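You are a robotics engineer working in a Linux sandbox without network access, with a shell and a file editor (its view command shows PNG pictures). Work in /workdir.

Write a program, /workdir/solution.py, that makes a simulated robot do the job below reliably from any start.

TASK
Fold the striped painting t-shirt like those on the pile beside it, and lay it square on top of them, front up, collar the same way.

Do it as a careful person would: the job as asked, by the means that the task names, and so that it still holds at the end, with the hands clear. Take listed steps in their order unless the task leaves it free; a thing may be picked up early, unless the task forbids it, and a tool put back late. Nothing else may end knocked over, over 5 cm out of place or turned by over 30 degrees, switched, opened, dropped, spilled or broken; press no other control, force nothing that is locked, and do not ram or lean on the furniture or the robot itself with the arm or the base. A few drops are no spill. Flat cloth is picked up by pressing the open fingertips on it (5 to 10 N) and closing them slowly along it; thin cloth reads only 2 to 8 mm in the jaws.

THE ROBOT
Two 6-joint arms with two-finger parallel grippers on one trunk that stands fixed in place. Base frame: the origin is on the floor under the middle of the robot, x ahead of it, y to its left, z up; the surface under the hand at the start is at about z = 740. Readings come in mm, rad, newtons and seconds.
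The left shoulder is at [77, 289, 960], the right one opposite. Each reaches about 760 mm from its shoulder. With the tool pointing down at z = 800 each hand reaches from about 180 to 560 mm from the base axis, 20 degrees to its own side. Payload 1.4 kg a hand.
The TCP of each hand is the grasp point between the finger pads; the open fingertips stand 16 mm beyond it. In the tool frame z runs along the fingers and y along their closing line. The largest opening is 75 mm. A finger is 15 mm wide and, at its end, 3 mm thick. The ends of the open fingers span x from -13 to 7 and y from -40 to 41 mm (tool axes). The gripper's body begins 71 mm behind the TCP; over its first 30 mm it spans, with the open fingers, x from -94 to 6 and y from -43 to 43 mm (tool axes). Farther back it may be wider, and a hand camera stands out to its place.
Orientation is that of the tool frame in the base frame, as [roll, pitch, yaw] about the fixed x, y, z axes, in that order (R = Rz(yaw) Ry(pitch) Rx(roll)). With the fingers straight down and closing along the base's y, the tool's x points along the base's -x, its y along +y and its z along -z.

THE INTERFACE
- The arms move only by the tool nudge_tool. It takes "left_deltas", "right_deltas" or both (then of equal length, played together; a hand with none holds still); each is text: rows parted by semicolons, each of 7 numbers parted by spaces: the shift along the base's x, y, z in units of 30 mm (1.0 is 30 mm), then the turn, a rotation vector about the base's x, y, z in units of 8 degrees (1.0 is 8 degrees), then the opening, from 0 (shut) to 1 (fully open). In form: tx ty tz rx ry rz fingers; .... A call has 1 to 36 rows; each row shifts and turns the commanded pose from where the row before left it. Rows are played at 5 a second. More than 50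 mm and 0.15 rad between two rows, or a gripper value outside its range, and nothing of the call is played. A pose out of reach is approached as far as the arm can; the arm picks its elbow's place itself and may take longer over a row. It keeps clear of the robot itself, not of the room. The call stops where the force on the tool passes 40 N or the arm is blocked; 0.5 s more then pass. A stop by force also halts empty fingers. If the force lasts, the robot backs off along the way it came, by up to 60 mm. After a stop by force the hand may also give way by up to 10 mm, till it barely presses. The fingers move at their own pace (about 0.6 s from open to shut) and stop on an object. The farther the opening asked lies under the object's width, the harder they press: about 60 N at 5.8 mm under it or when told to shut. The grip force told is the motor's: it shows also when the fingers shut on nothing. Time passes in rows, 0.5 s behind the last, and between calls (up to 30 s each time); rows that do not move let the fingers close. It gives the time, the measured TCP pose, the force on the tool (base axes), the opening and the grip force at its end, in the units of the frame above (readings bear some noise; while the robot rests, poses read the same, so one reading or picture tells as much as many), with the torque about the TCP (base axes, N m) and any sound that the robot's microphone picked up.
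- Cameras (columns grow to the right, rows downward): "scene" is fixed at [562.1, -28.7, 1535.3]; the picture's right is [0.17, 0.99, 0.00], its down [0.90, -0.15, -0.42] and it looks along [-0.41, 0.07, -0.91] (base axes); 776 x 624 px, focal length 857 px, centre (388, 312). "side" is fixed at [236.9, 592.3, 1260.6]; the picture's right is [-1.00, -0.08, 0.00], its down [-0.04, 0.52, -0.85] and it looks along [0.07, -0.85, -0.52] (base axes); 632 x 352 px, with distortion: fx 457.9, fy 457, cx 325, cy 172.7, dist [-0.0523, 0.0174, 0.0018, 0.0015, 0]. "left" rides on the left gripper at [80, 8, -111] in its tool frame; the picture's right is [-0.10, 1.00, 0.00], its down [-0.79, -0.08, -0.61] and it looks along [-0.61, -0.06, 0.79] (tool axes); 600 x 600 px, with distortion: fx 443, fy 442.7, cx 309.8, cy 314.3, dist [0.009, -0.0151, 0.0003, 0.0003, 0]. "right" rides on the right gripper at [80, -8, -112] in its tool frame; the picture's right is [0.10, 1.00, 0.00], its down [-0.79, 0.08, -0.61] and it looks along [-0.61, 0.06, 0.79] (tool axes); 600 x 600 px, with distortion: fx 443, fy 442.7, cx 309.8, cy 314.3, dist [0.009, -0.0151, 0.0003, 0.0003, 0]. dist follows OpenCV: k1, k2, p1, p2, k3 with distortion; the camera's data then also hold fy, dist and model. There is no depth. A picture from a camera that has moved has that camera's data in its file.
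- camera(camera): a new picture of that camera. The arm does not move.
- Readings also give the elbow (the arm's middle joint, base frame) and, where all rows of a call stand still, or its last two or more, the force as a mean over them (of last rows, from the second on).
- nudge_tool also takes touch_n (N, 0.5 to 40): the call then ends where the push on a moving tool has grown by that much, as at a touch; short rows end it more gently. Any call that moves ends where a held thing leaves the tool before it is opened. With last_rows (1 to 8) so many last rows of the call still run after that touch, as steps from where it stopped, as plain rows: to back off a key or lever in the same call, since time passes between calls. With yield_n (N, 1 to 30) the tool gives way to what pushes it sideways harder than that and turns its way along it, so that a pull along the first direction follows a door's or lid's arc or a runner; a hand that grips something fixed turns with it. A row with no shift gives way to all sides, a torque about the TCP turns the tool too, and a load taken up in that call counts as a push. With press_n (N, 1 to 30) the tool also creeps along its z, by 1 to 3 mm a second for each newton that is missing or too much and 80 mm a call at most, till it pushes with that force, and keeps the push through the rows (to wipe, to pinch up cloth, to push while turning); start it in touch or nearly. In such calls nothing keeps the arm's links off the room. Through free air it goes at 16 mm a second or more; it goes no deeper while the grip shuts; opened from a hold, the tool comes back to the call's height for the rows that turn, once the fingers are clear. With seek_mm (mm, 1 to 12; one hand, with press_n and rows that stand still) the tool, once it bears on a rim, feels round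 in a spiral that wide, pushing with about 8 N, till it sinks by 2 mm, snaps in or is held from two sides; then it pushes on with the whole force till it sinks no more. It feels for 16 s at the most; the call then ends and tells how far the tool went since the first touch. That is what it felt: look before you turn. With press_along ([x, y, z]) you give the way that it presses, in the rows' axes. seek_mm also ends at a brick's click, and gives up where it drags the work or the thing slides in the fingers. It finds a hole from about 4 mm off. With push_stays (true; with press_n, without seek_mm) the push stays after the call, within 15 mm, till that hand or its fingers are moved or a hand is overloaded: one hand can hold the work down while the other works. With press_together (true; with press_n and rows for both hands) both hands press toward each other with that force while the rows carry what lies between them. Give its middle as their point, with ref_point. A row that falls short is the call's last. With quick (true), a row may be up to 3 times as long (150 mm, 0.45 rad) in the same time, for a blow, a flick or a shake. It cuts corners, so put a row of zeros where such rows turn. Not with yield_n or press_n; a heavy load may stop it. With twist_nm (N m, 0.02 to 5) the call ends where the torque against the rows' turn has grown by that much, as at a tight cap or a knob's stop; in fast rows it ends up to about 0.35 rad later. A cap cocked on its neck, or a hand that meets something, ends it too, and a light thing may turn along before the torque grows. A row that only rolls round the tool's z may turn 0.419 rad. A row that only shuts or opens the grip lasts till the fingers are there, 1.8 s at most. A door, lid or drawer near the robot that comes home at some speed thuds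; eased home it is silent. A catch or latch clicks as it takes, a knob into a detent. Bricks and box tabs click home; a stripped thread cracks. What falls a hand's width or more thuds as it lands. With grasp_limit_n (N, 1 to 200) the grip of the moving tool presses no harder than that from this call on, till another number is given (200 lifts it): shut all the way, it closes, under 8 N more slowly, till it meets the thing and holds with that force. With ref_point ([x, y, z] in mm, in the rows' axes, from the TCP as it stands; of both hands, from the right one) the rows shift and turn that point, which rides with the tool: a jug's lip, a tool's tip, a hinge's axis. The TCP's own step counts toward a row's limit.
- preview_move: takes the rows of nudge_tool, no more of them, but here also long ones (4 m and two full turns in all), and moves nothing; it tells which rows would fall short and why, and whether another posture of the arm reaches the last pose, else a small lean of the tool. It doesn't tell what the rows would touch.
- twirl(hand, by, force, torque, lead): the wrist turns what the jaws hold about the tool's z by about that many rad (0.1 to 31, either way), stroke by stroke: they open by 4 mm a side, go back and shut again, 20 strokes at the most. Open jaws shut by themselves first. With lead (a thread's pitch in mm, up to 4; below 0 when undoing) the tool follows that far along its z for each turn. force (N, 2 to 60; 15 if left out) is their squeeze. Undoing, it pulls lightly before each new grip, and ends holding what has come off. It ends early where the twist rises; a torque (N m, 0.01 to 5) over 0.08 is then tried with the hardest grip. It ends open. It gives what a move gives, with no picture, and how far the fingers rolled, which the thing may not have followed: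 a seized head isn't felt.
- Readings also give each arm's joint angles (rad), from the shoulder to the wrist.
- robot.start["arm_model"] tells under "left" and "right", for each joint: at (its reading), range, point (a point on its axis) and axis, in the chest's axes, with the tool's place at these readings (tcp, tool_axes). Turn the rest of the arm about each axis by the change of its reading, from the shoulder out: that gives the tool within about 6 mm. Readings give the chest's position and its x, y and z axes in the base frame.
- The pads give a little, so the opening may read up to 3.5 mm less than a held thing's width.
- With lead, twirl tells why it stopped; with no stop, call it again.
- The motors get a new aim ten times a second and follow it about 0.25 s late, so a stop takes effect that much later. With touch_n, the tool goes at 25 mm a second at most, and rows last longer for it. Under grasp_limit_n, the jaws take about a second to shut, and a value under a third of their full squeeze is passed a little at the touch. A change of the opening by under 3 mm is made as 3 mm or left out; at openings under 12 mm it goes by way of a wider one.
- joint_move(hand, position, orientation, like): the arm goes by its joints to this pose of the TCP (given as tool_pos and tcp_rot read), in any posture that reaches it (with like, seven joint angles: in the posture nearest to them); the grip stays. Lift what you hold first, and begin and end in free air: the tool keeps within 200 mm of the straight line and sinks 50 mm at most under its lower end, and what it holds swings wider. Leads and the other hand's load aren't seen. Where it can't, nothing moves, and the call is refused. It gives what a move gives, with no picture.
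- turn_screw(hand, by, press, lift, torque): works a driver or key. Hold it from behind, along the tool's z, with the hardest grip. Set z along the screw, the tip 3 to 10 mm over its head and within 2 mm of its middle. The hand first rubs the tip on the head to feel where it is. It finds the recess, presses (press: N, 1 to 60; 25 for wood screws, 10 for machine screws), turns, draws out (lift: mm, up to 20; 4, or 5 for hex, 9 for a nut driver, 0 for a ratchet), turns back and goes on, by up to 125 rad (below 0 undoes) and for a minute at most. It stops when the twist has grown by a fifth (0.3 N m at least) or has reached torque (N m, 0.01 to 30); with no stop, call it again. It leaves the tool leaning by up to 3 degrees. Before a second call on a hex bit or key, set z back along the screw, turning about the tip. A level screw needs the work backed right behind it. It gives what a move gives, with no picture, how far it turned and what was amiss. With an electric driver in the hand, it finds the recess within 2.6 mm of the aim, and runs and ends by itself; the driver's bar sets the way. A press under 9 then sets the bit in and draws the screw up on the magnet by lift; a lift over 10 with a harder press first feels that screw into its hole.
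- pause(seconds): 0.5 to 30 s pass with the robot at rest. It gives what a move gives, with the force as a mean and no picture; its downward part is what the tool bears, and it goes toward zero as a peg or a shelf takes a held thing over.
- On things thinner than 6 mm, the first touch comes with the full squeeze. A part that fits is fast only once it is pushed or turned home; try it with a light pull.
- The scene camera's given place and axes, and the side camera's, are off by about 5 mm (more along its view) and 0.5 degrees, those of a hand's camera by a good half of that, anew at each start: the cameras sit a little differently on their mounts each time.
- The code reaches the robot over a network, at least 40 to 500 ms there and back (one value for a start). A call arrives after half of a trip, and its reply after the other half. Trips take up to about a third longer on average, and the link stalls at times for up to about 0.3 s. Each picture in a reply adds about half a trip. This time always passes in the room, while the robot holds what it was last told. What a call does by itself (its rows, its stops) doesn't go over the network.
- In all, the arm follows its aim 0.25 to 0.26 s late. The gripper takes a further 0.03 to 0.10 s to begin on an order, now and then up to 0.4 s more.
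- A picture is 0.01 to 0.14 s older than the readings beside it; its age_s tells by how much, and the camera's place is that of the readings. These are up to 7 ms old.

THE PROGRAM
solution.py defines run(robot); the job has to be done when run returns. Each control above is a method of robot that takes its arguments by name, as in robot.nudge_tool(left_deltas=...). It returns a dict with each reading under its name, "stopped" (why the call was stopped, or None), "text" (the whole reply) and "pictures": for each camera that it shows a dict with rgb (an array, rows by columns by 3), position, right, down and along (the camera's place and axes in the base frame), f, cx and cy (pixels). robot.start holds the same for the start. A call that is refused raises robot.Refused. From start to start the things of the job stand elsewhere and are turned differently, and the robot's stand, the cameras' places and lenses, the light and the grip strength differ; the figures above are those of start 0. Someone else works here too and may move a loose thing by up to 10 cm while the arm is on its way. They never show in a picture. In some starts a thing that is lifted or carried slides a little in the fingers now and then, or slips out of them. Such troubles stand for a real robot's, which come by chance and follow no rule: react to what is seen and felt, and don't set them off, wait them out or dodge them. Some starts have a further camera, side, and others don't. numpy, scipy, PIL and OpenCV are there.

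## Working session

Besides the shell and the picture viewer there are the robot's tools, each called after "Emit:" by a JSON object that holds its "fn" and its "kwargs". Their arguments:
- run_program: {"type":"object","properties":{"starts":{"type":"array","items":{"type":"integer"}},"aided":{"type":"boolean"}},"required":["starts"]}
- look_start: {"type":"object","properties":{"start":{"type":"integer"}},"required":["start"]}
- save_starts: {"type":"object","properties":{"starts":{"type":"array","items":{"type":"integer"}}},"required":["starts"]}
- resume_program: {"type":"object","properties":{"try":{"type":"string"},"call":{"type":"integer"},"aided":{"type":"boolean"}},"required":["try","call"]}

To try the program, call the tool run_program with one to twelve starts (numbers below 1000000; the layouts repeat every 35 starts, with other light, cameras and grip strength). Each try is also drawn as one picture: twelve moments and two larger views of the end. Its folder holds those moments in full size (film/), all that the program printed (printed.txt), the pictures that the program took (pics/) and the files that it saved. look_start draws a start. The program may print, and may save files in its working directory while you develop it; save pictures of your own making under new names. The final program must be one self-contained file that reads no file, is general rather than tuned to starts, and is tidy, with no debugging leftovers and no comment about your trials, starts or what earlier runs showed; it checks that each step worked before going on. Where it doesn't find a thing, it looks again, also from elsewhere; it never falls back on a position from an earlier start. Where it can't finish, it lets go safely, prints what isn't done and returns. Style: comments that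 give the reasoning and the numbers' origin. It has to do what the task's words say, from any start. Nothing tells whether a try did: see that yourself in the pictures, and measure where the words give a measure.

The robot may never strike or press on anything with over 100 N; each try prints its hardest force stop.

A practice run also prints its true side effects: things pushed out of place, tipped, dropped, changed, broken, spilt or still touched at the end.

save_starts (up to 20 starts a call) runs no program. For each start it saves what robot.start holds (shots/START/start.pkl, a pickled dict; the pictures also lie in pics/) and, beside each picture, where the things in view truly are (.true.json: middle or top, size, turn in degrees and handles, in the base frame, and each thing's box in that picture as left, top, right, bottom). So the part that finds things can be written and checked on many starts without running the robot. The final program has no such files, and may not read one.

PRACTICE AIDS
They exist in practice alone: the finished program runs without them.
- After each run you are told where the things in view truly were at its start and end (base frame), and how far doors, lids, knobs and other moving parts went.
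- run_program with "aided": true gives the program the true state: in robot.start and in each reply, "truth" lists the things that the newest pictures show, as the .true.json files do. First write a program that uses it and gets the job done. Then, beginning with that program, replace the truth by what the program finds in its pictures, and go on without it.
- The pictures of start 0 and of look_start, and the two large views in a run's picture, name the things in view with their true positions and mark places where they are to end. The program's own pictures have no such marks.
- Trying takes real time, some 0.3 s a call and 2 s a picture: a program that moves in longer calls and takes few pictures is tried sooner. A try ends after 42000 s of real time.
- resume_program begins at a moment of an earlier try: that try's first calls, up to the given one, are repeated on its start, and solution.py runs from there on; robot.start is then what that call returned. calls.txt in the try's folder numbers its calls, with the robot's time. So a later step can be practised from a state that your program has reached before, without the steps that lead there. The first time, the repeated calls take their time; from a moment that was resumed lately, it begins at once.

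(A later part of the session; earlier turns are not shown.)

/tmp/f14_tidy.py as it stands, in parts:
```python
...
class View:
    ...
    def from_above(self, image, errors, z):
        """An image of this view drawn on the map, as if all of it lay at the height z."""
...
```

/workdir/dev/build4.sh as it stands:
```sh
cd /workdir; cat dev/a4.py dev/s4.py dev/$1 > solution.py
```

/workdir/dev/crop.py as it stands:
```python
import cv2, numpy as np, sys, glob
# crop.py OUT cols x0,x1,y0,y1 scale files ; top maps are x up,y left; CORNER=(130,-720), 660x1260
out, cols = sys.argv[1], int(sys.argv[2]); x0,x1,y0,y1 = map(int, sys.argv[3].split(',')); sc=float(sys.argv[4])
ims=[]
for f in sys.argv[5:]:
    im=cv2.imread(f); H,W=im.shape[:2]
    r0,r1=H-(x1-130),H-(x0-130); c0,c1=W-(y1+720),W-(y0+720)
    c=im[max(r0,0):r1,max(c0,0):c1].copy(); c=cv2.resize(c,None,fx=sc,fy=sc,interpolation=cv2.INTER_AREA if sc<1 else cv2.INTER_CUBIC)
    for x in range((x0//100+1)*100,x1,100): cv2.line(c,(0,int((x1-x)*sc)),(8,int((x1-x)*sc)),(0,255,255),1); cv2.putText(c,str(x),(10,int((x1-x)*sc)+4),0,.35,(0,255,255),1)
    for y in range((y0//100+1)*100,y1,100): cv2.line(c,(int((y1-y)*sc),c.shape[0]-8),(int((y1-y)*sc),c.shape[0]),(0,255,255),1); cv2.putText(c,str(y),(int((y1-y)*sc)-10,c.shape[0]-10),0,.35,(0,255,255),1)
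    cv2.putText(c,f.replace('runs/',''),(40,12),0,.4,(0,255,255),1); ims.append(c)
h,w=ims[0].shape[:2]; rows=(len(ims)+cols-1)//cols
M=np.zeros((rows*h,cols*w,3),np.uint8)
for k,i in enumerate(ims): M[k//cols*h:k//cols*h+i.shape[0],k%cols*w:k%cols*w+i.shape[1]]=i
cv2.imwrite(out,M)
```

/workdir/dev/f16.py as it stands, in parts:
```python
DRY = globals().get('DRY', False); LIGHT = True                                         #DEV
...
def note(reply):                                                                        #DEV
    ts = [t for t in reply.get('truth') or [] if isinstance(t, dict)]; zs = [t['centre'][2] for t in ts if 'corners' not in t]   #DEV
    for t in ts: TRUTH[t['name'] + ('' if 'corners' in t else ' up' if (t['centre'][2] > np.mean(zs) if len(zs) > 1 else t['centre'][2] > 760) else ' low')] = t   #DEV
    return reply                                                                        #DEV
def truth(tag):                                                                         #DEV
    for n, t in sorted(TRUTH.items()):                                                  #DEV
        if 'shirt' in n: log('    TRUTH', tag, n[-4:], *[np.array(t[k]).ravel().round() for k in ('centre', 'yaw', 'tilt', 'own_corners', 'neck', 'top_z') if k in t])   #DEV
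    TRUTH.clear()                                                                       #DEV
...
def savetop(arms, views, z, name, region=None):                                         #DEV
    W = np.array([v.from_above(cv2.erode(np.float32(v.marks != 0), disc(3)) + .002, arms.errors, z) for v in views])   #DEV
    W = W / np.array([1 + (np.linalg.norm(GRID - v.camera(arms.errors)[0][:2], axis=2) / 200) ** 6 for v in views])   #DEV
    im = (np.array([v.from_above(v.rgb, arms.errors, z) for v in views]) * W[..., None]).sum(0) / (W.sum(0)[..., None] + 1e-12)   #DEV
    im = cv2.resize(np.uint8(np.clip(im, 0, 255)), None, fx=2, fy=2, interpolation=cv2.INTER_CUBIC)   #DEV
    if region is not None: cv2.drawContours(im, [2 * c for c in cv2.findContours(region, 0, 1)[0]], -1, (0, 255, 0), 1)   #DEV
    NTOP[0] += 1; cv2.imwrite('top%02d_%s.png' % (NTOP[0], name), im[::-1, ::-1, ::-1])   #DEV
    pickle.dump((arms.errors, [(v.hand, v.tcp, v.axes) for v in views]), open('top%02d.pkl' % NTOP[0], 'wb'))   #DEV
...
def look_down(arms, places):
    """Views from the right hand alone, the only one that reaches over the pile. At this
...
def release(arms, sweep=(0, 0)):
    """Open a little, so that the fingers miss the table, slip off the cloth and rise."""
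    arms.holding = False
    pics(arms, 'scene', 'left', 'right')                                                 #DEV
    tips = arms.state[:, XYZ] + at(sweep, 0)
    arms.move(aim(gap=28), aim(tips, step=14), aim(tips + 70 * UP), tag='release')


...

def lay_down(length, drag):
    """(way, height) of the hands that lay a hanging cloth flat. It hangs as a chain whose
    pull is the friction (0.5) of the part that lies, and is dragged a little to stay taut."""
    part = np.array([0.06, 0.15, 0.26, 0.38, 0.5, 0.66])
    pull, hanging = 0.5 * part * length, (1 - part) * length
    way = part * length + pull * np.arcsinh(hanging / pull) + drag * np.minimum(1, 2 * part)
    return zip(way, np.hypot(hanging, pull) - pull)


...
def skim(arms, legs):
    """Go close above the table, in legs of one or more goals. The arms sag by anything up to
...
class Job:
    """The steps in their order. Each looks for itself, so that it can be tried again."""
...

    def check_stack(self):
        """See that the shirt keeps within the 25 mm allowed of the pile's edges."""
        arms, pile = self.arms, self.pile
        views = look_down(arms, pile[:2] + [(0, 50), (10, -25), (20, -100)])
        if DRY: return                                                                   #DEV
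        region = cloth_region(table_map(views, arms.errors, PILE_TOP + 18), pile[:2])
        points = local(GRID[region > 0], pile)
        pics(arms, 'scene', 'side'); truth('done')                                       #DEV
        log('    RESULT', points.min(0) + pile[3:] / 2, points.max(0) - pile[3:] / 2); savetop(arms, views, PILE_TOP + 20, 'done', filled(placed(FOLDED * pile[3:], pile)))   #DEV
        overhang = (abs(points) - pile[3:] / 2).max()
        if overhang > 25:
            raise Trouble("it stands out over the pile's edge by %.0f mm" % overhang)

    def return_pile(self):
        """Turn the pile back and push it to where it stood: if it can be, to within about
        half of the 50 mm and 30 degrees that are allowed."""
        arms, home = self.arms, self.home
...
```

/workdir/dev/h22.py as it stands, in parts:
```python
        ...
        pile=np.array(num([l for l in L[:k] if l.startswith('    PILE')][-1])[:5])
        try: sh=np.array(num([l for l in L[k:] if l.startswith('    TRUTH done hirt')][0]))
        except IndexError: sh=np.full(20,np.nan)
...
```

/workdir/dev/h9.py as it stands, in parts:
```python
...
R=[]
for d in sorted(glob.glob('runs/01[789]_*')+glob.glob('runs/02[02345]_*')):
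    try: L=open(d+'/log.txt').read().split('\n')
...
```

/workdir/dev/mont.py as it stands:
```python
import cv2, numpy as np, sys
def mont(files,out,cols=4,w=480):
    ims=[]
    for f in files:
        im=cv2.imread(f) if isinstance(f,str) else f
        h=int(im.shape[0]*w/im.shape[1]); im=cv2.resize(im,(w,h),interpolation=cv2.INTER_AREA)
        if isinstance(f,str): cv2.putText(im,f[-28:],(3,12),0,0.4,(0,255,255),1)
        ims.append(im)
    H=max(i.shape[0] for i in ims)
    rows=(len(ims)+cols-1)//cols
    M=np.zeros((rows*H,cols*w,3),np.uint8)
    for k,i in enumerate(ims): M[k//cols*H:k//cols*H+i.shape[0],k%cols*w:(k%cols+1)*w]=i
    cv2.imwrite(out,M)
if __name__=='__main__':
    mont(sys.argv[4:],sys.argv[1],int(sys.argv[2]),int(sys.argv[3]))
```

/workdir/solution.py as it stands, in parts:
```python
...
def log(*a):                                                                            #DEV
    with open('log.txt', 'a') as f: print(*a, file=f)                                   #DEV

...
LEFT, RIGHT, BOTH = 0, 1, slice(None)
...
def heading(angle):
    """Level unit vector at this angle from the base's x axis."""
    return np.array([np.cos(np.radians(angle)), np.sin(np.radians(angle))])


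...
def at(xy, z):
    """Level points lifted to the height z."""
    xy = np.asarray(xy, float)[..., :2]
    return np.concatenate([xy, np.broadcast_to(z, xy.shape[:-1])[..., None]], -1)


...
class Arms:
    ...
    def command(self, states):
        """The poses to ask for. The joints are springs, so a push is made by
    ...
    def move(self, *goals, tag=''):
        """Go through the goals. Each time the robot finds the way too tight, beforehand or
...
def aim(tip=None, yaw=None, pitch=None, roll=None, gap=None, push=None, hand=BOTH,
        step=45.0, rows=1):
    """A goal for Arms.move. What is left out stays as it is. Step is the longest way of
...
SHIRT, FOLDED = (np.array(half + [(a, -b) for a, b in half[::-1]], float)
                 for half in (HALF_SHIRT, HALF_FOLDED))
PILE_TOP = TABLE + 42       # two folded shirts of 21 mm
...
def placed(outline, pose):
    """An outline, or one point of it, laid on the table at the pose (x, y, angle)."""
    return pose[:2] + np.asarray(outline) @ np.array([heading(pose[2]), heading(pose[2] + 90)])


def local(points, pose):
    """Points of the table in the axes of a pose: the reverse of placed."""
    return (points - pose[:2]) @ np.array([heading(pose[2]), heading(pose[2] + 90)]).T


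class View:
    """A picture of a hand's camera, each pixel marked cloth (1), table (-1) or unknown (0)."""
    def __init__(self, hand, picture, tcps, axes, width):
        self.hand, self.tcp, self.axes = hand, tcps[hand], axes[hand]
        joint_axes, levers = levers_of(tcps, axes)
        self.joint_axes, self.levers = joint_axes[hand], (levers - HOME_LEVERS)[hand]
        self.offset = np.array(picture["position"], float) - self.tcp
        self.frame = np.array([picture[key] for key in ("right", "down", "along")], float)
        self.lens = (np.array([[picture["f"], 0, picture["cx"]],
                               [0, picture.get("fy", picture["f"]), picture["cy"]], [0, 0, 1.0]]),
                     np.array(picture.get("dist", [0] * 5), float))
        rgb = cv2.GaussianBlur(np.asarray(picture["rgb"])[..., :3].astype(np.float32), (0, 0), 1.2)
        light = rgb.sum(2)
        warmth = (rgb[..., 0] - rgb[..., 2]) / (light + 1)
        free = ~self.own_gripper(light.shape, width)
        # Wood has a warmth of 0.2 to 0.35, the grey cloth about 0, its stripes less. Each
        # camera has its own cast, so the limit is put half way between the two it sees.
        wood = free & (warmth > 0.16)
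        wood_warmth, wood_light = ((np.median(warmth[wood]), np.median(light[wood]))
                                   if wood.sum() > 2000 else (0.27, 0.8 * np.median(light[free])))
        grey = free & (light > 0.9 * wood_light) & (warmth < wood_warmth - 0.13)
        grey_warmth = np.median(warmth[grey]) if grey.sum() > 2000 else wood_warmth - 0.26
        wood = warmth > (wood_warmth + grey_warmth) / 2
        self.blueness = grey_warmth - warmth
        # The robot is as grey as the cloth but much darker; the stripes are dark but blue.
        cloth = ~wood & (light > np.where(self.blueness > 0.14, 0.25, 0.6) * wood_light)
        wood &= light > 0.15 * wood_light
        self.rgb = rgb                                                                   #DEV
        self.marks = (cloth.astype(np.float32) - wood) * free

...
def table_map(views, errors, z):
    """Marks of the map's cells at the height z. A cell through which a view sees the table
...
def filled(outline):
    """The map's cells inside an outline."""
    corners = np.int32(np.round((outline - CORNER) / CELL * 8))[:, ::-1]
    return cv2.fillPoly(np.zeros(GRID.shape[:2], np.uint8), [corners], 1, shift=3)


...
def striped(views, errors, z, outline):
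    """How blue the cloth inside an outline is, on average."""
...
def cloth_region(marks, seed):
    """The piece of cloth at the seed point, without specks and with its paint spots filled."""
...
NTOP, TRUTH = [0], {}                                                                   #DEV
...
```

View /tmp/a.png

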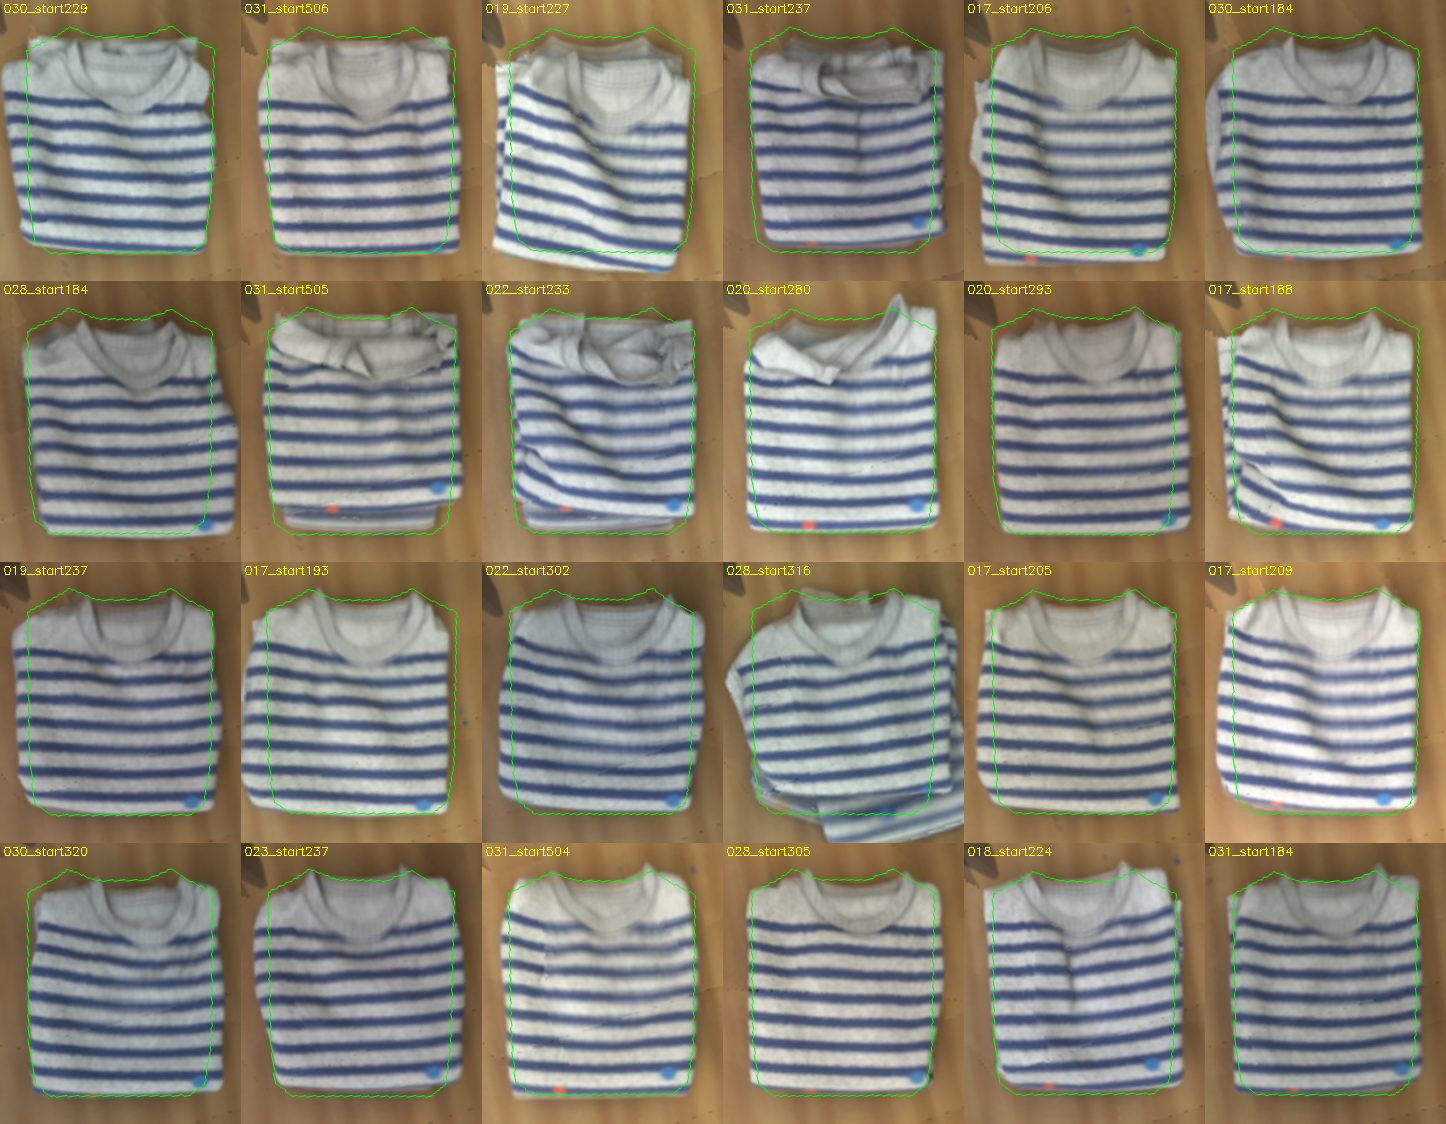

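```bash
cd /workdir; grep -n -B6 -A10 ' 183.0 s' runs/031_start505/calls.txt; grep -B3 -A6 ' 167.1 s' runs/031_start237/calls.txt; head -3 runs/031_start505/calls.txt; ls runs/022_start233 | head -30; grep -n 'S4\]' runs/022_start233/log.txt runs/020_start280/log.txt
```

```text
105-105 171.9 s nudge_tool
106-106 172.2 s preview_move
107-107 175.6 s nudge_tool
108-108 175.8 s camera
109-109 178.5 s nudge_tool
110-110 178.9 s preview_move
111:111 183.0 s nudge_tool
112-112 183.2 s preview_move
113-113 185.2 s nudge_tool
114-114 185.5 s preview_move
115-115 187.8 s nudge_tool
116-116 190.6 s nudge_tool
117-117 190.8 s camera
118-118 192.3 s nudge_tool
119-119 192.5 s camera
120-120 193.7 s nudge_tool
121-121 193.9 s camera
106 160.1 s camera
107 162.9 s nudge_tool
108 163.1 s preview_move
109 167.1 s nudge_tool
110 167.3 s preview_move
111 169.1 s nudge_tool
112 169.2 s preview_move
113 171.4 s nudge_tool
114 174.2 s nudge_tool
115 174.2 s camera
1 3.1 s nudge_tool
2 3.3 s camera
3 3.6 s camera
calls.txt
film
film.png
log.txt
pics
printed.txt
solution.py
top01.pkl
top01_cal.png
top02.pkl
top02_pile.png
top03.pkl
top03_shape.png
top04.pkl
top04_shape.png
top05.pkl
top05_pile.png
top06.pkl
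top06_pile.png
top07.pkl
top07_pile.png
top08.pkl
top08_pile.png
top09.pkl
top09_pile.png
top10.pkl
top10_hem.png
top11.pkl
top11_done.png
top12.pkl
runs/022_start233/log.txt:285:[S4] rows 15 t=220.9 real 208  
runs/020_start280/log.txt:205:[S4] rows 16 t=175.9 real 155  
```

```bash
cd /workdir; cp dev/f16.py dev/f17.py; python3 - <<'EOF'
s=open('dev/f17.py').read()
old=s[s.index('    def check_stack(self):'):s.index('        if DRY: return                                                                   #DEV\n        region = cloth_region(table_map(views, arms.errors, PILE_TOP + 18)')]
new='''    def check_stack(self):
        """See that the collar lies flat, and that the shirt keeps within the 25 mm allowed of
        the pile's edges."""
        arms, pile = self.arms, self.pile
        for left in range(3)[::-1]:
            views = look_down(arms, pile[:2] + [(0, 50), (10, -25), (20, -100)])
            # The first stripe runs 55 mm ahead of the middle, unless the collar has curled
            # back over it.
            bands = ([(a, -55), (b, -55), (b, 55), (a, 55)] for a, b in ((42, 85), (-30, 20)))
            yoke, chest = (striped(views, arms.errors, PILE_TOP + 20, placed(band, pile))
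                           for band in bands)
            log('    YOKE %.3f %.3f ratio %.2f' % (yoke, chest, yoke / chest)); truth('yoke'); savetop(arms, views, PILE_TOP + 20, 'yoke', filled(placed(FOLDED * pile[3:], pile)))   #DEV
            if not left or yoke > 0.17 * chest:
                break
            stroke_collar(arms, pile)
'''
s=s.replace(old,new)
s=s.replace('''def lay_down(length, drag):''','''def stroke_collar(arms, pile):
    """Brush a curled collar forward with the right hand's open fingers. They pass a centimetre
    above the new top: touching it, they would drag it along."""
    def spot(way, height, **more):
        return aim(at(placed((way, 0), pile), PILE_TOP + height), pile[2], 30, 0, 66, hand=RIGHT,
                   **more)

    arms.move(spot(-15, 110), tag='to stroke')
    skim(arms, [[spot(-15, 45, step=25)], [spot(0, 35, step=10)],
                [spot(70, 35, step=14), spot(135, 35, step=20), spot(145, 110)]])


def lay_down(length, drag):''')
open('dev/f17.py','w').write(s)
EOF
cat > dev/r1.py <<'EOF'

def restore(robot, d, key):
    import glob
    num = lambda s: [float(x) for x in re.findall(r'-?\d+\.?\d*', s)]
    L = open(d + '/log.txt').read().split('\n')
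    k = [i for i, l in enumerate(L) if l.startswith('    S4 length')][-1]
    job = Job(robot); arms = job.arms
    job.pile = np.array(num([l for l in L[:k] if l.startswith('    PILE')][-1])[:5])
    arms.errors = pickle.load(open(sorted(glob.glob(d + '/top*_done.png'))[0].replace('_done.png', '.pkl'), 'rb'))[0]
    end = np.array(num([l for l in L[k:] if l[3:].startswith(key)][0].split('end')[1])).reshape(2, 6)
    arms.state = np.c_[end, np.zeros((2, 4))]; arms.sent = arms.command(arms.state)
    return job

def shots(arms, tag, *cs):
    for c in cs:
        try:
            r = note(arms.robot.camera(camera=c)); cv2.imwrite('my_%s_%s.png' % (tag, c), np.asarray(r['pictures'][c]['rgb'])[..., 2::-1])
        except arms.robot.Refused: pass
    truth(tag)

def run(robot):
    camera = robot.camera; robot.camera = lambda **k: note(camera(**k))
    job = restore(robot, '/workdir/runs/031_start505', 'S4'); arms = job.arms; pile = job.pile
    shots(arms, 'held', 'scene', 'side', 'left', 'right')
    release(arms, 35 * heading(pile[2]))
    shots(arms, 'released', 'scene', 'side')
    job.check_stack()
    shots(arms, 'end', 'scene', 'side')
EOF
bash dev/build4.sh f17.py; python3 dev/dry3.py 2,15 'stroke|skim|YOKE|!!|FAILED|TROUBLE' 2>/dev/null | grep -A8 -E 'YOKE|time|!!' | cut -c1-200 | head -50; cat dev/r1.py >> solution.py
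```

```text
2 time 220 cpu 7.7
.. skim slack/stand/table/gap [  8. 130.  70. 570.] spare 0 of 3 end [ 360.  240. 1000.  -46.    1.    1.  335. -584.  756.  -89.  -15.   -0.]
[skim] rows 3 t=78.0 real 0  
.. skim slack/stand/table/gap [  8. 130.  65. 564.] spare 0 of 2 end [ 360.  240. 1000.  -46.    1.    1.  335. -564.  751.  -89.  -15.   -0.]
[skim] rows 2 t=79.2 real 0  
.. skim slack/stand/table/gap [  8. 130.  65. 551.] spare 0 of 3 end [ 360.  240. 1000.  -46.    1.    1.  335. -519.  751.  -89.  -15.   -0.]
[skim] rows 3 t=80.6 real 0  
.. skim slack/stand/table/gap [  8. 130.  65. 538.] spare 0 of 3 end [ 360.  240. 1000.  -46.    1.    1.  335. -474.  751.  -89.  -15.   -0.]
[skim] rows 3 t=82.0 real 0  
--
    YOKE 0.000 -0.003 ratio -0.10
.. skim slack/stand/table/gap [ 8. 14. 52. 22.] spare 0 of 3 end [ 324. -165.  756.  -95.    0.   43.  531. -212.  756.  -13.    1.    0.]
[skim] rows 3 t=173.0 real 0  
.. skim slack/stand/table/gap [ 8. 24. 44. 25.] spare 0 of 3 end [ 342. -169.  749.  -95.    0.   43.  513. -208.  752.  -14.   -3.    0.]
[skim] rows 3 t=174.4 real 0  
.. skim slack/stand/table/gap [ 8. 36. 44. 24.] spare 0 of 3 end [ 342. -169.  749.  -95.    0.   43.  513. -208.  752.  -14.   -4.    0.]
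[skim] rows 3 t=175.8 real 0  
.. skim slack/stand/table/gap [ 8. 22. 37. 26.] spare 0 of 10 end [ 322. -137.  741. -124.    0.   42.  451. -255.  757.  -42.  -12.    0.]
[skim] rows 10 t=178.6 real 0  
--
15 time 246 cpu 8.6
.. skim slack/stand/table/gap [  8. 130.  70. 570.] spare 0 of 3 end [ 360.  240. 1000.  -46.    1.    1.  335. -584.  756.  -89.  -15.   -0.]
[skim] rows 3 t=104.0 real 0  
.. skim slack/stand/table/gap [  8. 130.  65. 564.] spare 0 of 2 end [ 360.  240. 1000.  -46.    1.    1.  335. -564.  751.  -89.  -15.   -0.]
[skim] rows 2 t=105.2 real 0  
.. skim slack/stand/table/gap [  8. 130.  65. 551.] spare 0 of 3 end [ 360.  240. 1000.  -46.    1.    1.  335. -519.  751.  -89.  -15.   -0.]
[skim] rows 3 t=106.6 real 0  
.. skim slack/stand/table/gap [  8. 130.  65. 538.] spare 0 of 3 end [ 360.  240. 1000.  -46.    1.    1.  335. -474.  751.  -89.  -15.   -0.]
[skim] rows 3 t=108.0 real 0  
--
    YOKE 0.054 0.050 ratio 1.08
.. skim slack/stand/table/gap [ 8. 14. 52. 22.] spare 0 of 3 end [ 324. -165.  756.  -95.    0.   43.  531. -212.  756.  -13.    1.    0.]
[skim] rows 3 t=199.0 real 0  
.. skim slack/stand/table/gap [ 8. 24. 44. 25.] spare 0 of 3 end [ 342. -169.  749.  -95.    0.   43.  513. -208.  752.  -14.   -3.    0.]
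[skim] rows 3 t=200.4 real 0  
.. skim slack/stand/table/gap [ 8. 36. 44. 24.] spare 0 of 3 end [ 342. -169.  749.  -95.    0.   43.  513. -208.  752.  -14.   -4.    0.]
[skim] rows 3 t=201.8 real 0  
.. skim slack/stand/table/gap [ 8. 22. 37. 26.] spare 0 of 10 end [ 322. -137.  741. -124.    0.   42.  451. -255.  757.  -42.  -12.    0.]
[skim] rows 10 t=204.6 real 0  
```

```bash
cd /workdir; cp solution.py /tmp/sol_resume.py; bash dev/build4.sh f17.py; sed -i 's/yoke > 0.17 \* chest/left < 2/' solution.py; python3 dev/dry3.py 2,15 'stroke|skim|YOKE|!!|FAILED|TROUBLE|see pile' 2>/dev/null >/dev/null; for s in 2 15; do grep -A22 -m1 YOKE /tmp/dry/start$s/log.txt | grep -E '^(\.\.|!!)'; done; cp /tmp/sol_resume.py solution.py
```

```text
.. to stroke slack/stand/table/gap [  8. 235. 201. 296.] spare 0 of 7 end [ 360.  240. 1000.  -45.    1.    1.  422. -203.  892.   77.   30.    0.]
.. skim slack/stand/table/gap [  8. 216. 136. 321.] spare 0 of 3 end [ 360.  240. 1000.  -45.    1.    1.  422. -203.  827.   77.   30.    0.]
.. skim slack/stand/table/gap [  8. 217. 126. 327.] spare 0 of 2 end [ 360.  240. 1000.  -45.    1.    1.  426. -188.  817.   77.   30.    0.]
.. skim slack/stand/table/gap [  8. 220. 126. 172.] spare 0 of 12 end [ 360.  240. 1000.  -45.    1.    1.  458.  -47.  892.   77.   30.    0.]
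.. aside slack/stand/table/gap [  8. 238. 201. 172.] spare 0 of 1 end [ 360.  240. 1000.  -45.    1.    1.  458.  -47.  892.   77.   30.    0.]
.. see pile slack/stand/table/gap [  8. 238. 239. 142.] spare 0 of 7 end [ 360.  240. 1000.  -45.    1.    1.  400. -138. 1045.   97.  -13.  -18.]
.. see pile slack/stand/table/gap [  8. 238. 337. 170.] spare 0 of 3 end [ 360.  240. 1000.  -45.    1.    1.  400. -213. 1045.   95.  -16.  -15.]
.. to stroke slack/stand/table/gap [  8. 235. 201. 296.] spare 0 of 7 end [ 360.  240. 1000.  -45.    1.    1.  422. -203.  892.   77.   30.    0.]
.. skim slack/stand/table/gap [  8. 216. 136. 322.] spare 0 of 3 end [ 360.  240. 1000.  -45.    1.    1.  422. -203.  827.   77.   30.    0.]
.. skim slack/stand/table/gap [  8. 217. 126. 327.] spare 0 of 2 end [ 360.  240. 1000.  -45.    1.    1.  426. -188.  817.   77.   30.    0.]
.. skim slack/stand/table/gap [  8. 220. 126. 172.] spare 0 of 12 end [ 360.  240. 1000.  -45.    1.    1.  458.  -47.  892.   77.   30.    0.]
.. aside slack/stand/table/gap [  8. 238. 201. 172.] spare 0 of 1 end [ 360.  240. 1000.  -45.    1.    1.  458.  -47.  892.   77.   30.    0.]
.. see pile slack/stand/table/gap [  8. 238. 239. 142.] spare 0 of 7 end [ 360.  240. 1000.  -45.    1.    1.  400. -138. 1045.   97.  -13.  -19.]
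.. see pile slack/stand/table/gap [  8. 238. 337. 170.] spare 0 of 3 end [ 360.  240. 1000.  -45.    1.    1.  400. -213. 1045.   95.  -16.  -15.]
```

Emit:
{"fn": "resume_program", "kwargs": {"try": "031_start505", "call": 111, "aided": true}}

```text
start 505: the program crashed; ended at 212 s after 27 calls; force stops 0; side effects: tee pile was pushed out of place; picture: runs/032_start505/film.png
truly, at the start (base frame, mm): striped t-shirt middle [466.0, 8.0, 742.0], its own corners (two of the hem, then the upper outer ends) [[189.0, 79.0, 742.0], [310.0, -231.0, 742.0], [664.0, -185.0, 743.0], [481.0, 285.0, 743.0]], the middle of its top edge [655.0, 82.0, 742.0], 100% lying open; folded striped t-shirt middle [330.0, -475.0, 771.0], turned -89.0 degrees; folded striped t-shirt middle [340.0, -471.0, 750.0], turned -91.0 degrees
truly, at the end (base frame, mm): striped t-shirt middle [426.0, -169.0, 794.0], its own corners (two of the hem, then the upper outer ends) [[403.0, -66.0, 793.0], [473.0, -82.0, 794.0], [387.0, -147.0, 810.0], [404.0, -114.0, 789.0]], the middle of its top edge [450.0, -58.0, 790.0], 29% lying open; folded striped t-shirt middle [421.0, -179.0, 771.0], turned -12.0 degrees; folded striped t-shirt middle [430.0, -170.0, 750.0], turned -14.0 degrees
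Traceback (most recent call last):
  File "solution.py", line 1328, in run
    job.check_stack()
    ~~~~~~~~~~~~~~~^^
  File "solution.py", line 1263, in check_stack
    raise Trouble("it stands out over the pile's edge by %.0f mm" % overhang)
<run_path>.Trouble: it stands out over the pile's edge by 28 mm
```

```bash
cd /workdir; cut -c1-230 runs/032_start505/log.txt | grep -v ' low \| up '; ls runs/032_start505; cd runs/032_start505; python3 ../../dev/crop.py /tmp/b.png 3 270,590,-340,0 1.5 top*yoke.png; python3 ../../dev/mont.py /tmp/a.png 3 620 my_held_scene.png my_held_left.png my_held_right.png my_held_side.png my_released_side.png /tmp/b.png
```

```text
    TRUTH held hirt [ 424. -172.  795.] [ 403.  -66.  793.  474.  -82.  796.  387. -147.  809.  404. -114.  788.] [ 436. -149.  838.] [840.]
.. release slack/stand/table/gap [  8.  80. 123.  16.] spare 0 of 6 end [ 373.  -73.  891.  -18.   25.  -35.  512. -107.  889.   27.    7.  -25.]
[release] rows 6 t=186.6 real 43  
     off [-0.3 -0.6 -3.4 -0.3 -2.8  1.3] F [-0.2, -0.4, -2.8] [-11.7, -9.0, -3.4] w [28.  27.8]
    TRUTH released hirt [ 426. -171.  795.] [ 403.  -66.  793.  473.  -82.  795.  387. -148.  811.  404. -114.  789.] [ 441. -149.  817.] [846.]
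.. aside slack/stand/table/gap [  8. 149. 208.  20.] spare 0 of 8 end [ 360.  240. 1000.  -45.    1.    1.  512. -107.  889.   27.    7.  -25.]
[aside] rows 8 t=189.8 real 4  
     off [ 0.2 -1.6 -5.3 -0.  -2.3  2.3] F [3.8, -2.1, 1.1] [-5.8, -5.1, -1.3] w [28.  27.8]
.. see pile slack/stand/table/gap [  7. 234. 226. 145.] spare 0 of 10 end [ 360.  240. 1000.  -45.    1.    1.  400. -129. 1045.   94.  -10.  -15.]
[see pile] rows 10 t=192.7 real 5  
     off [-0.2 -1.4 -3.7 -1.1 -2.4 -2.1] F [0.2, -0.3, -1.1] [5.9, 4.5, 5.7] w [28.  74.8]
.. see pile slack/stand/table/gap [  8. 234. 337. 182.] spare 0 of 3 end [ 360.  240. 1000.  -45.    1.    1.  400. -204. 1045.   94.  -16.  -12.]
[see pile] rows 3 t=194.3 real 2  
     off [-0.2 -1.6 -3.7 -0.5  0.6 -0.4] F [0.4, -0.4, -0.6] [4.1, 4.1, 4.5] w [28.  74.8]
.. see pile slack/stand/table/gap [  8. 234. 337. 256.] spare 0 of 2 end [ 360.  240. 1000.  -45.    1.    1.  400. -279. 1045.   92.  -19.   -8.]
[see pile] rows 2 t=196.1 real 3  
     off [-0.2 -1.5 -3.6 -2.  -0.1 -0.6] F [2.1, -0.9, 0.6] [3.6, 1.9, 2.5] w [28.  74.8]
    YOKE -0.001 0.050 ratio -0.03
    TRUTH yoke hirt [ 426. -171.  795.] [ 403.  -66.  793.  473.  -82.  795.  387. -148.  811.  404. -114.  789.] [ 442. -149.  818.] [846.]
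.. to stroke slack/stand/table/gap [  8. 232. 201. 302.] spare 0 of 7 end [ 360.  240. 1000.  -45.    1.    1.  423. -194.  892.   79.   30.    0.]
[to stroke] rows 7 t=198.9 real 5  
     off [-0.2 -1.7 -3.6  1.2 -0.9  1.4] F [0.7, -0.3, 0.3] [1.8, 1.2, 3.1] w [28.  66.2]
.. skim slack/stand/table/gap [  8. 214. 136. 324.] spare 0 of 3 end [ 360.  240. 1000.  -45.    1.    1.  423. -194.  827.   79.   30.    0.]
[skim] rows 3 t=200.3 real 3  
     off [-0.2 -1.5 -3.6  2.1  0.8  1.9] F [1.7, -1.1, 0.5] [-6.2, 0.0, 0.9] w [28.  66.2]
    SKIM want [ nan 827.] lift [0. 0.] tips [ 359.8  238.5  996.4  425.2 -192.7  828.9]
.. skim slack/stand/table/gap [  8. 215. 124. 329.] spare 0 of 2 end [ 360.  240. 1000.  -45.    1.    1.  426. -179.  815.   79.   30.    0.]
[skim] rows 2 t=201.5 real 4  
     off [-0.2 -1.5 -3.6  1.1 -2.3  1.4] F [1.2, -1.4, 0.3] [0.3, -0.5, 1.9] w [28.  66.2]
    SKIM want [ nan 817.] lift [ 0.  -1.9] tips [ 359.8  238.5  996.4  427.  -181.1  816.5]
.. skim slack/stand/table/gap [  8. 217. 124. 168.] spare 0 of 12 end [ 360.  240. 1000.  -45.    1.    1.  453.  -36.  891.   79.   30.    0.]
[skim] rows 12 t=204.7 real 43  
     off [-0.2 -1.6 -3.5 -1.2 -3.  -5.1] F [0.9, -1.1, 1.0] [-5.5, -3.0, -1.5] w [28.  66.2]
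    SKIM want [ nan 892.] lift [ 0.  -1.4] tips [359.8 238.4 996.5 452.1 -39.4 885.5]
.. aside slack/stand/table/gap [  8. 234. 200. 168.] spare 0 of 1 end [ 360.  240. 1000.  -45.    1.    1.  453.  -36.  891.   79.   30.    0.]
[aside] rows 1 t=205.6 real 7  
     off [-0.2 -1.6 -3.5 -1.3 -3.  -4.8] F [1.6, -0.5, 0.1] [-1.2, -1.6, -2.0] w [28.  66.2]
.. see pile slack/stand/table/gap [  8. 234. 238. 150.] spare 0 of 7 end [ 360.  240. 1000.  -45.    1.    1.  400. -129. 1045.   95.  -11.  -16.]
[see pile] rows 7 t=208.0 real 4  
     off [-0.9 -1.5 -3.1  1.1 -2.2 -1.4] F [-0.8, 0.2, -1.7] [5.9, 6.4, 5.2] w [28. 75.]
.. see pile slack/stand/table/gap [  8. 234. 337. 178.] spare 0 of 3 end [ 360.  240. 1000.  -45.    1.    1.  400. -204. 1045.   94.  -16.  -12.]
[see pile] rows 3 t=209.8 real 3  
     off [-0.8 -1.6 -3.  -0.8 -0.1 -2.8] F [-2.0, 0.8, -1.8] [-0.6, 1.0, -0.4] w [28. 75.]
.. see pile slack/stand/table/gap [  8. 234. 337. 256.] spare 0 of 2 end [ 360.  240. 1000.  -45.    1.    1.  400. -279. 1045.   92.  -19.   -8.]
[see pile] rows 2 t=211.2 real 2  
     off [-0.9 -1.6 -3.  -1.7 -0.4 -3.1] F [0.3, 0.2, -1.3] [4.6, 2.2, 4.1] w [28. 75.]
    YOKE 0.039 0.049 ratio 0.80
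    TRUTH yoke hirt [ 426. -169.  794.] [ 403.  -66.  793.  473.  -82.  794.  387. -147.  810.  404. -114.  789.] [450. -58. 790.] [819.]
    RESULT [  3.7 -10.4] [28.1  8.4]
calls.txt
film
film.png
log.txt
my_held_left.png
my_held_right.png
my_held_scene.png
my_held_side.png
my_released_scene.png
my_released_side.png
pics
printed.txt
solution.py
top01.pkl
top01_yoke.png
top02.pkl
top02_yoke.png
top03.pkl
top03_done.png
```

View /tmp/a.png

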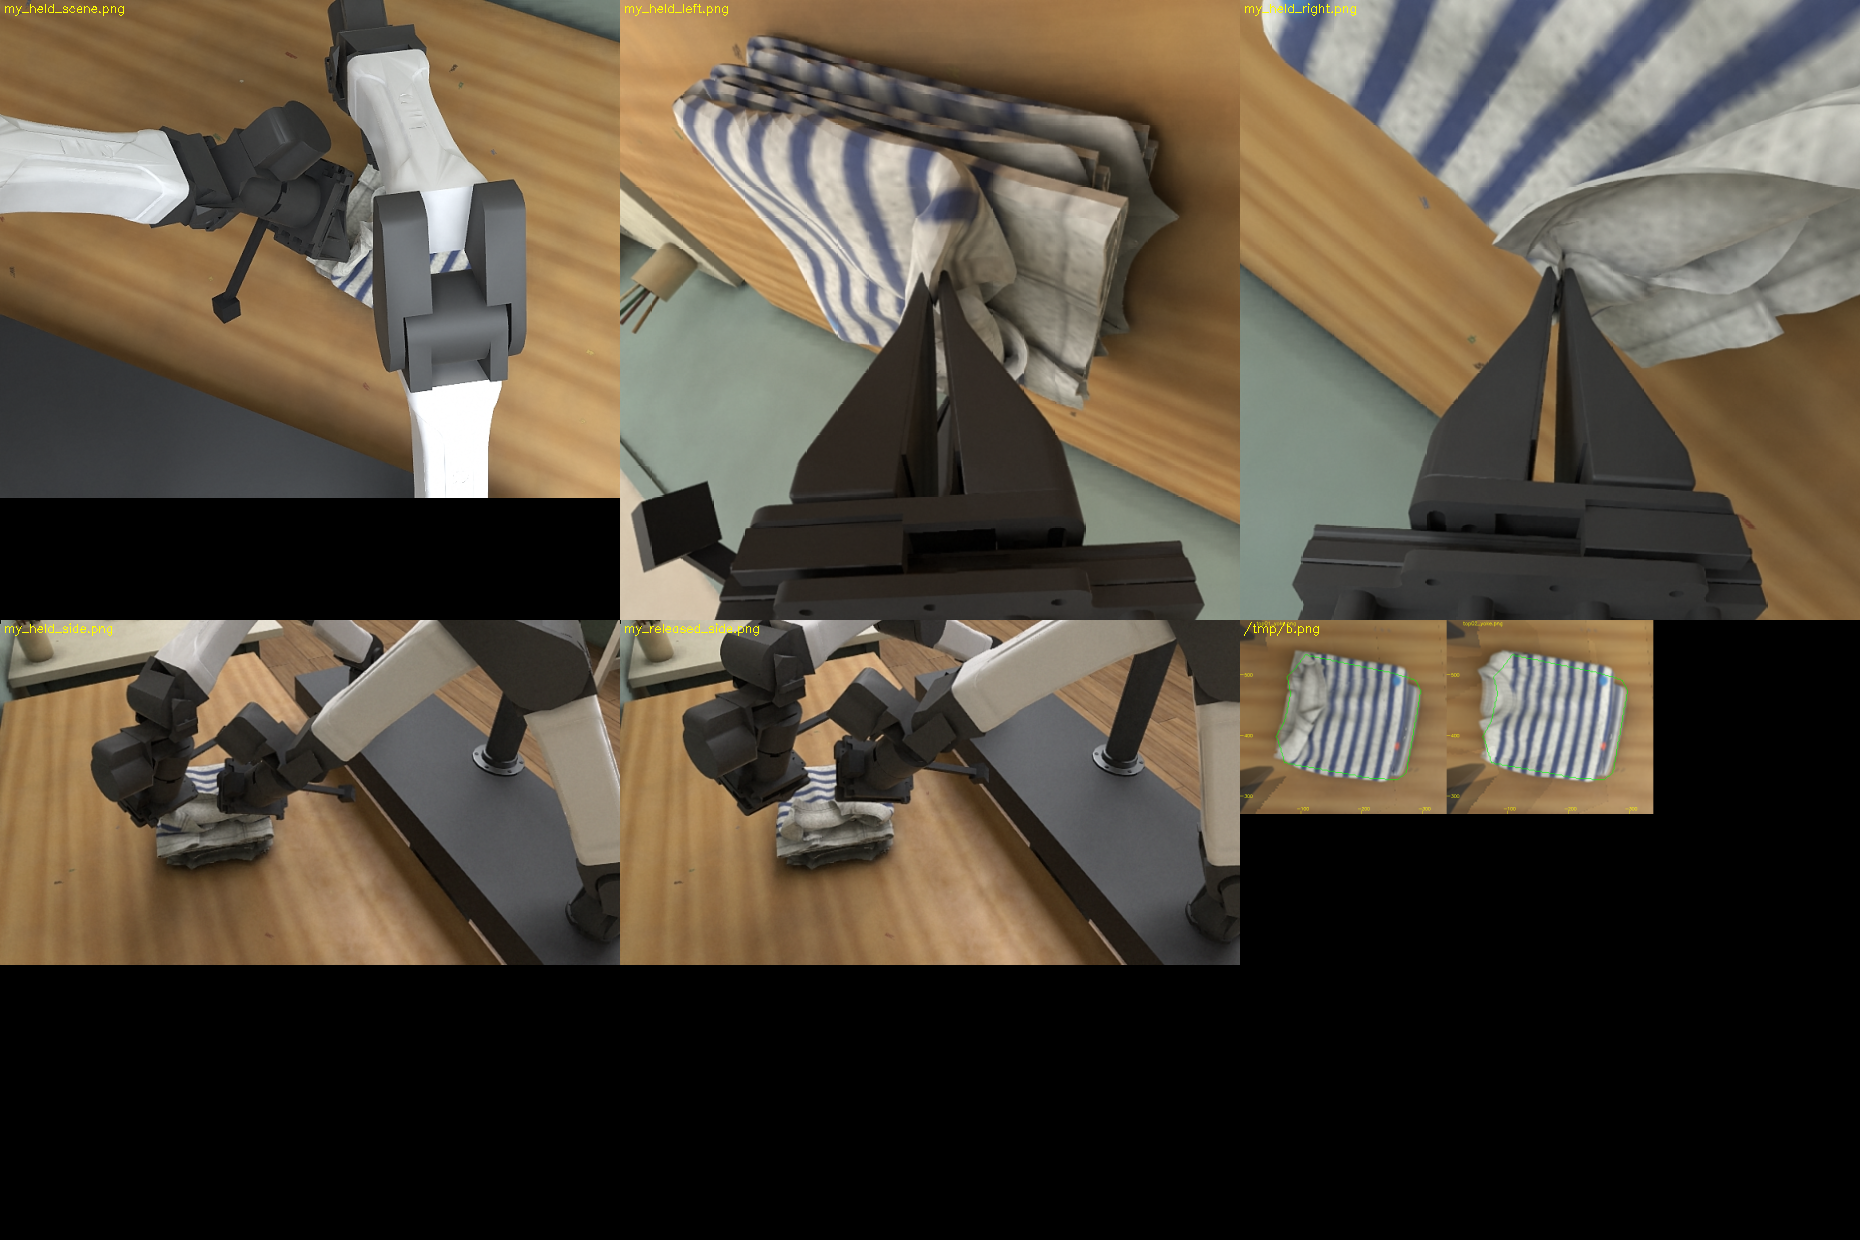

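View /tmp/b.png

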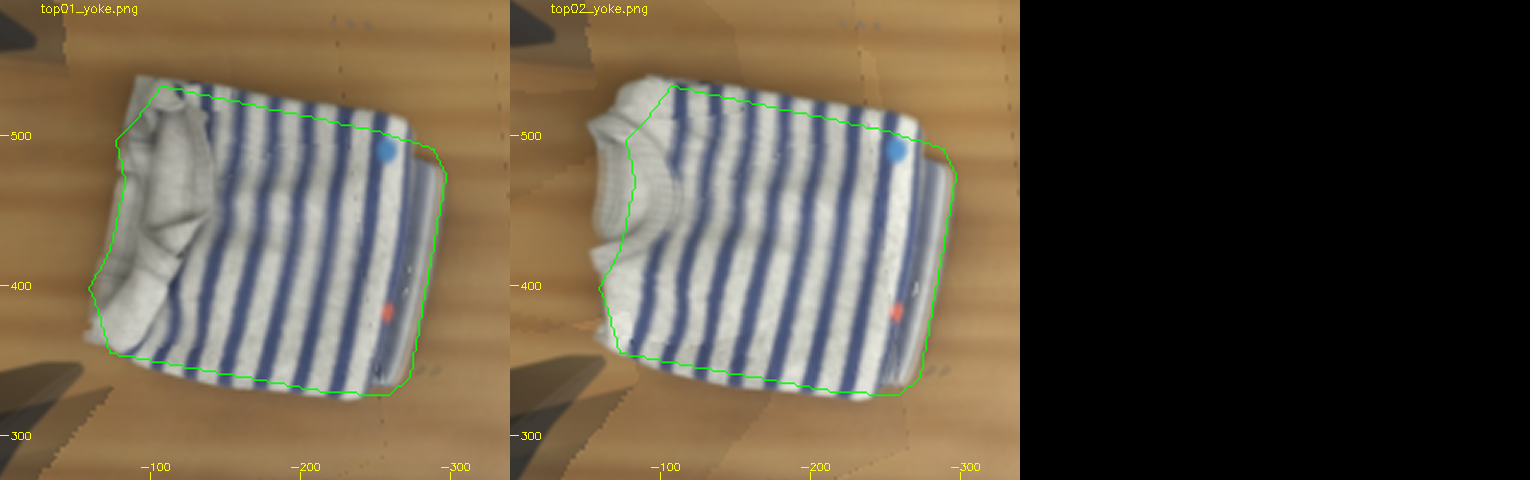

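```bash
cd /workdir; bash dev/build4.sh f17.py; cat > dev/h23.py <<'EOF'
import glob,re,numpy as np,cv2,json,pickle
ns={}; exec(open('solution.py').read(),ns); globals().update({k:v for k,v in ns.items() if not k.startswith('__')})
num=lambda s:[float(x) for x in re.findall(r'-?\d+\.?\d*',s)]
out=[]
for d in sorted(glob.glob('runs/0[23][0-9]_*')+glob.glob('runs/01[789]_*')):
    F=sorted(glob.glob(d+'/top*_done.png'))
    if not F or d[5:8]=='032': continue
    try:
        L=open(d+'/log.txt').read().split('\n')
        k=[i for i,l in enumerate(L) if l.startswith('    S4 length')][-1]
        pile=np.array(num([l for l in L[:k] if l.startswith('    PILE')][-1])[:5])
        sh=np.array(num([l for l in L[k:] if l.startswith('    TRUTH done hirt')][0]))
        errors,vs=pickle.load(open(F[0].replace('_done.png','.pkl'),'rb'))
    except Exception as e: continue
    J=[(f,json.load(open(f))) for f in sorted(glob.glob(d+'/pics/*_right.json'))]
    views=[]
    for h,tcp,axes in vs:
        cam=tcp+axes@[80,-8,-112]
        f,j=min(J,key=lambda x:np.linalg.norm(np.array(x[1]['position'])-cam))
        j=dict(j,rgb=cv2.imread(f[:-5]+'.png')[...,::-1])
        views.append(View(1,j,np.array([tcp,tcp]),np.array([axes,axes]),75))
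    y,c=(striped(views,errors,PILE_TOP+20,placed([(a,-55),(b,-55),(b,55),(a,55)],pile)) for a,b in((42,85),(-30,20)))
    out.append((y/c,y,c,d[5:],local(sh[15:17],pile)[0],sh[17]))
for o in sorted(out)[:30]: print('%.2f %.3f %.3f %s %.0f %.0f'%o)
print(len(out),np.percentile([o[0] for o in out],[25,50,75]),np.percentile([o[2] for o in out],[0,50,100]))
EOF
python3 dev/h23.py
```

```text
-0.19 -0.010 0.050 031_start237 40 829
-0.15 -0.007 0.042 019_start227 67 796
-0.09 -0.004 0.047 031_start506 83 787
-0.06 -0.003 0.055 017_start206 86 783
-0.05 -0.003 0.050 031_start505 31 817
-0.05 -0.003 0.051 030_start229 86 798
-0.03 -0.002 0.066 030_start184 95 784
0.00 0.000 0.054 020_start280 70 813
0.00 0.000 0.055 022_start233 38 837
0.03 0.002 0.063 028_start184 87 796
0.04 0.002 0.057 020_start293 94 787
0.08 0.004 0.055 028_start316 96 781
0.08 0.004 0.052 017_start188 91 796
0.12 0.007 0.059 019_start237 101 786
0.14 0.009 0.060 030_start320 95 791
0.16 0.007 0.047 028_start209 101 787
0.16 0.008 0.048 017_start209 98 787
0.16 0.010 0.058 022_start302 95 794
0.17 0.010 0.058 017_start193 95 787
0.18 0.008 0.045 022_start239 107 790
0.18 0.009 0.052 017_start205 96 789
0.18 0.009 0.051 028_start305 100 783
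0.19 0.010 0.050 019_start256 101 787
0.20 0.010 0.052 031_start184 105 783
0.20 0.009 0.047 017_start184 104 788
0.20 0.010 0.049 031_start504 100 784
0.20 0.011 0.053 022_start237 96 788
0.21 0.010 0.051 017_start199 100 783
0.22 0.011 0.051 020_start288 104 784
0.22 0.013 0.058 018_start224 109 783
120 [0.2 0.3 0.6] [0.  0.1 0.1]
```

```bash
cd /workdir; python3 - <<'EOF'
s=open('dev/h23.py').read()
s=s.replace("    out.append((y/c","""    inside=filled(placed([(25,-70),(85,-70),(85,70),(25,70)],pile))>0; zs=np.arange(0,80,5); sc=[]
    for z in zs:
        I=np.array([v.from_above(v.rgb.sum(2),errors,PILE_TOP+z)[inside] for v in views]); ok=np.array([v.from_above(v.marks!=0,errors,PILE_TOP+z)[inside]>.99 for v in views]).all(0)
        C=np.corrcoef(I[:,ok]) if ok.sum()>50 else np.zeros((3,3)); sc.append((C.sum()-len(C))/(len(C)**2-len(C)))
    y,c2=zs[np.argmax(sc)],max(sc); out.append((-y,c2,ok.mean(),d[5:],local(sh[15:17],pile)[0],sh[17])); continue
    out.append((y/c""")
open('dev/h24.py','w').write(s)
EOF
python3 dev/h24.py
```

```text
-35.00 0.844 0.531 024_start316 102 807
-20.00 0.808 0.494 018_start220 131 773
-20.00 0.819 0.393 017_start184 104 788
-20.00 0.911 0.456 020_start305 109 783
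-20.00 0.929 0.493 022_start237 96 788
-20.00 0.937 0.508 022_start320 110 783
-20.00 0.950 0.513 028_start305 100 783
-15.00 0.789 0.429 019_start248 117 772
-15.00 0.815 0.401 031_start237 40 829
-15.00 0.818 0.453 023_start238 121 777
-15.00 0.819 0.426 023_start241 107 786
-15.00 0.834 0.405 028_start209 101 787
-15.00 0.848 0.401 019_start227 67 796
-15.00 0.848 0.429 024_start319 112 784
-15.00 0.854 0.445 031_start501 106 783
-15.00 0.855 0.440 030_start323 105 795
-15.00 0.858 0.411 030_start237 122 781
-15.00 0.860 0.502 028_start281 111 791
-15.00 0.875 0.463 023_start229 115 783
-15.00 0.888 0.448 019_start241 103 792
-15.00 0.889 0.543 024_start320 116 779
-15.00 0.893 0.414 020_start284 91 792
-15.00 0.894 0.472 018_start213 132 781
-15.00 0.899 0.431 031_start184 105 783
-15.00 0.906 0.514 022_start318 122 782
-15.00 0.913 0.476 019_start256 101 787
-15.00 0.914 0.340 028_start184 87 796
-15.00 0.915 0.351 030_start184 95 784
-15.00 0.918 0.484 023_start284 86 788
-15.00 0.928 0.451 031_start229 99 798
120 [-15. -10.  -5.] [0.3 0.5 0.6]
```

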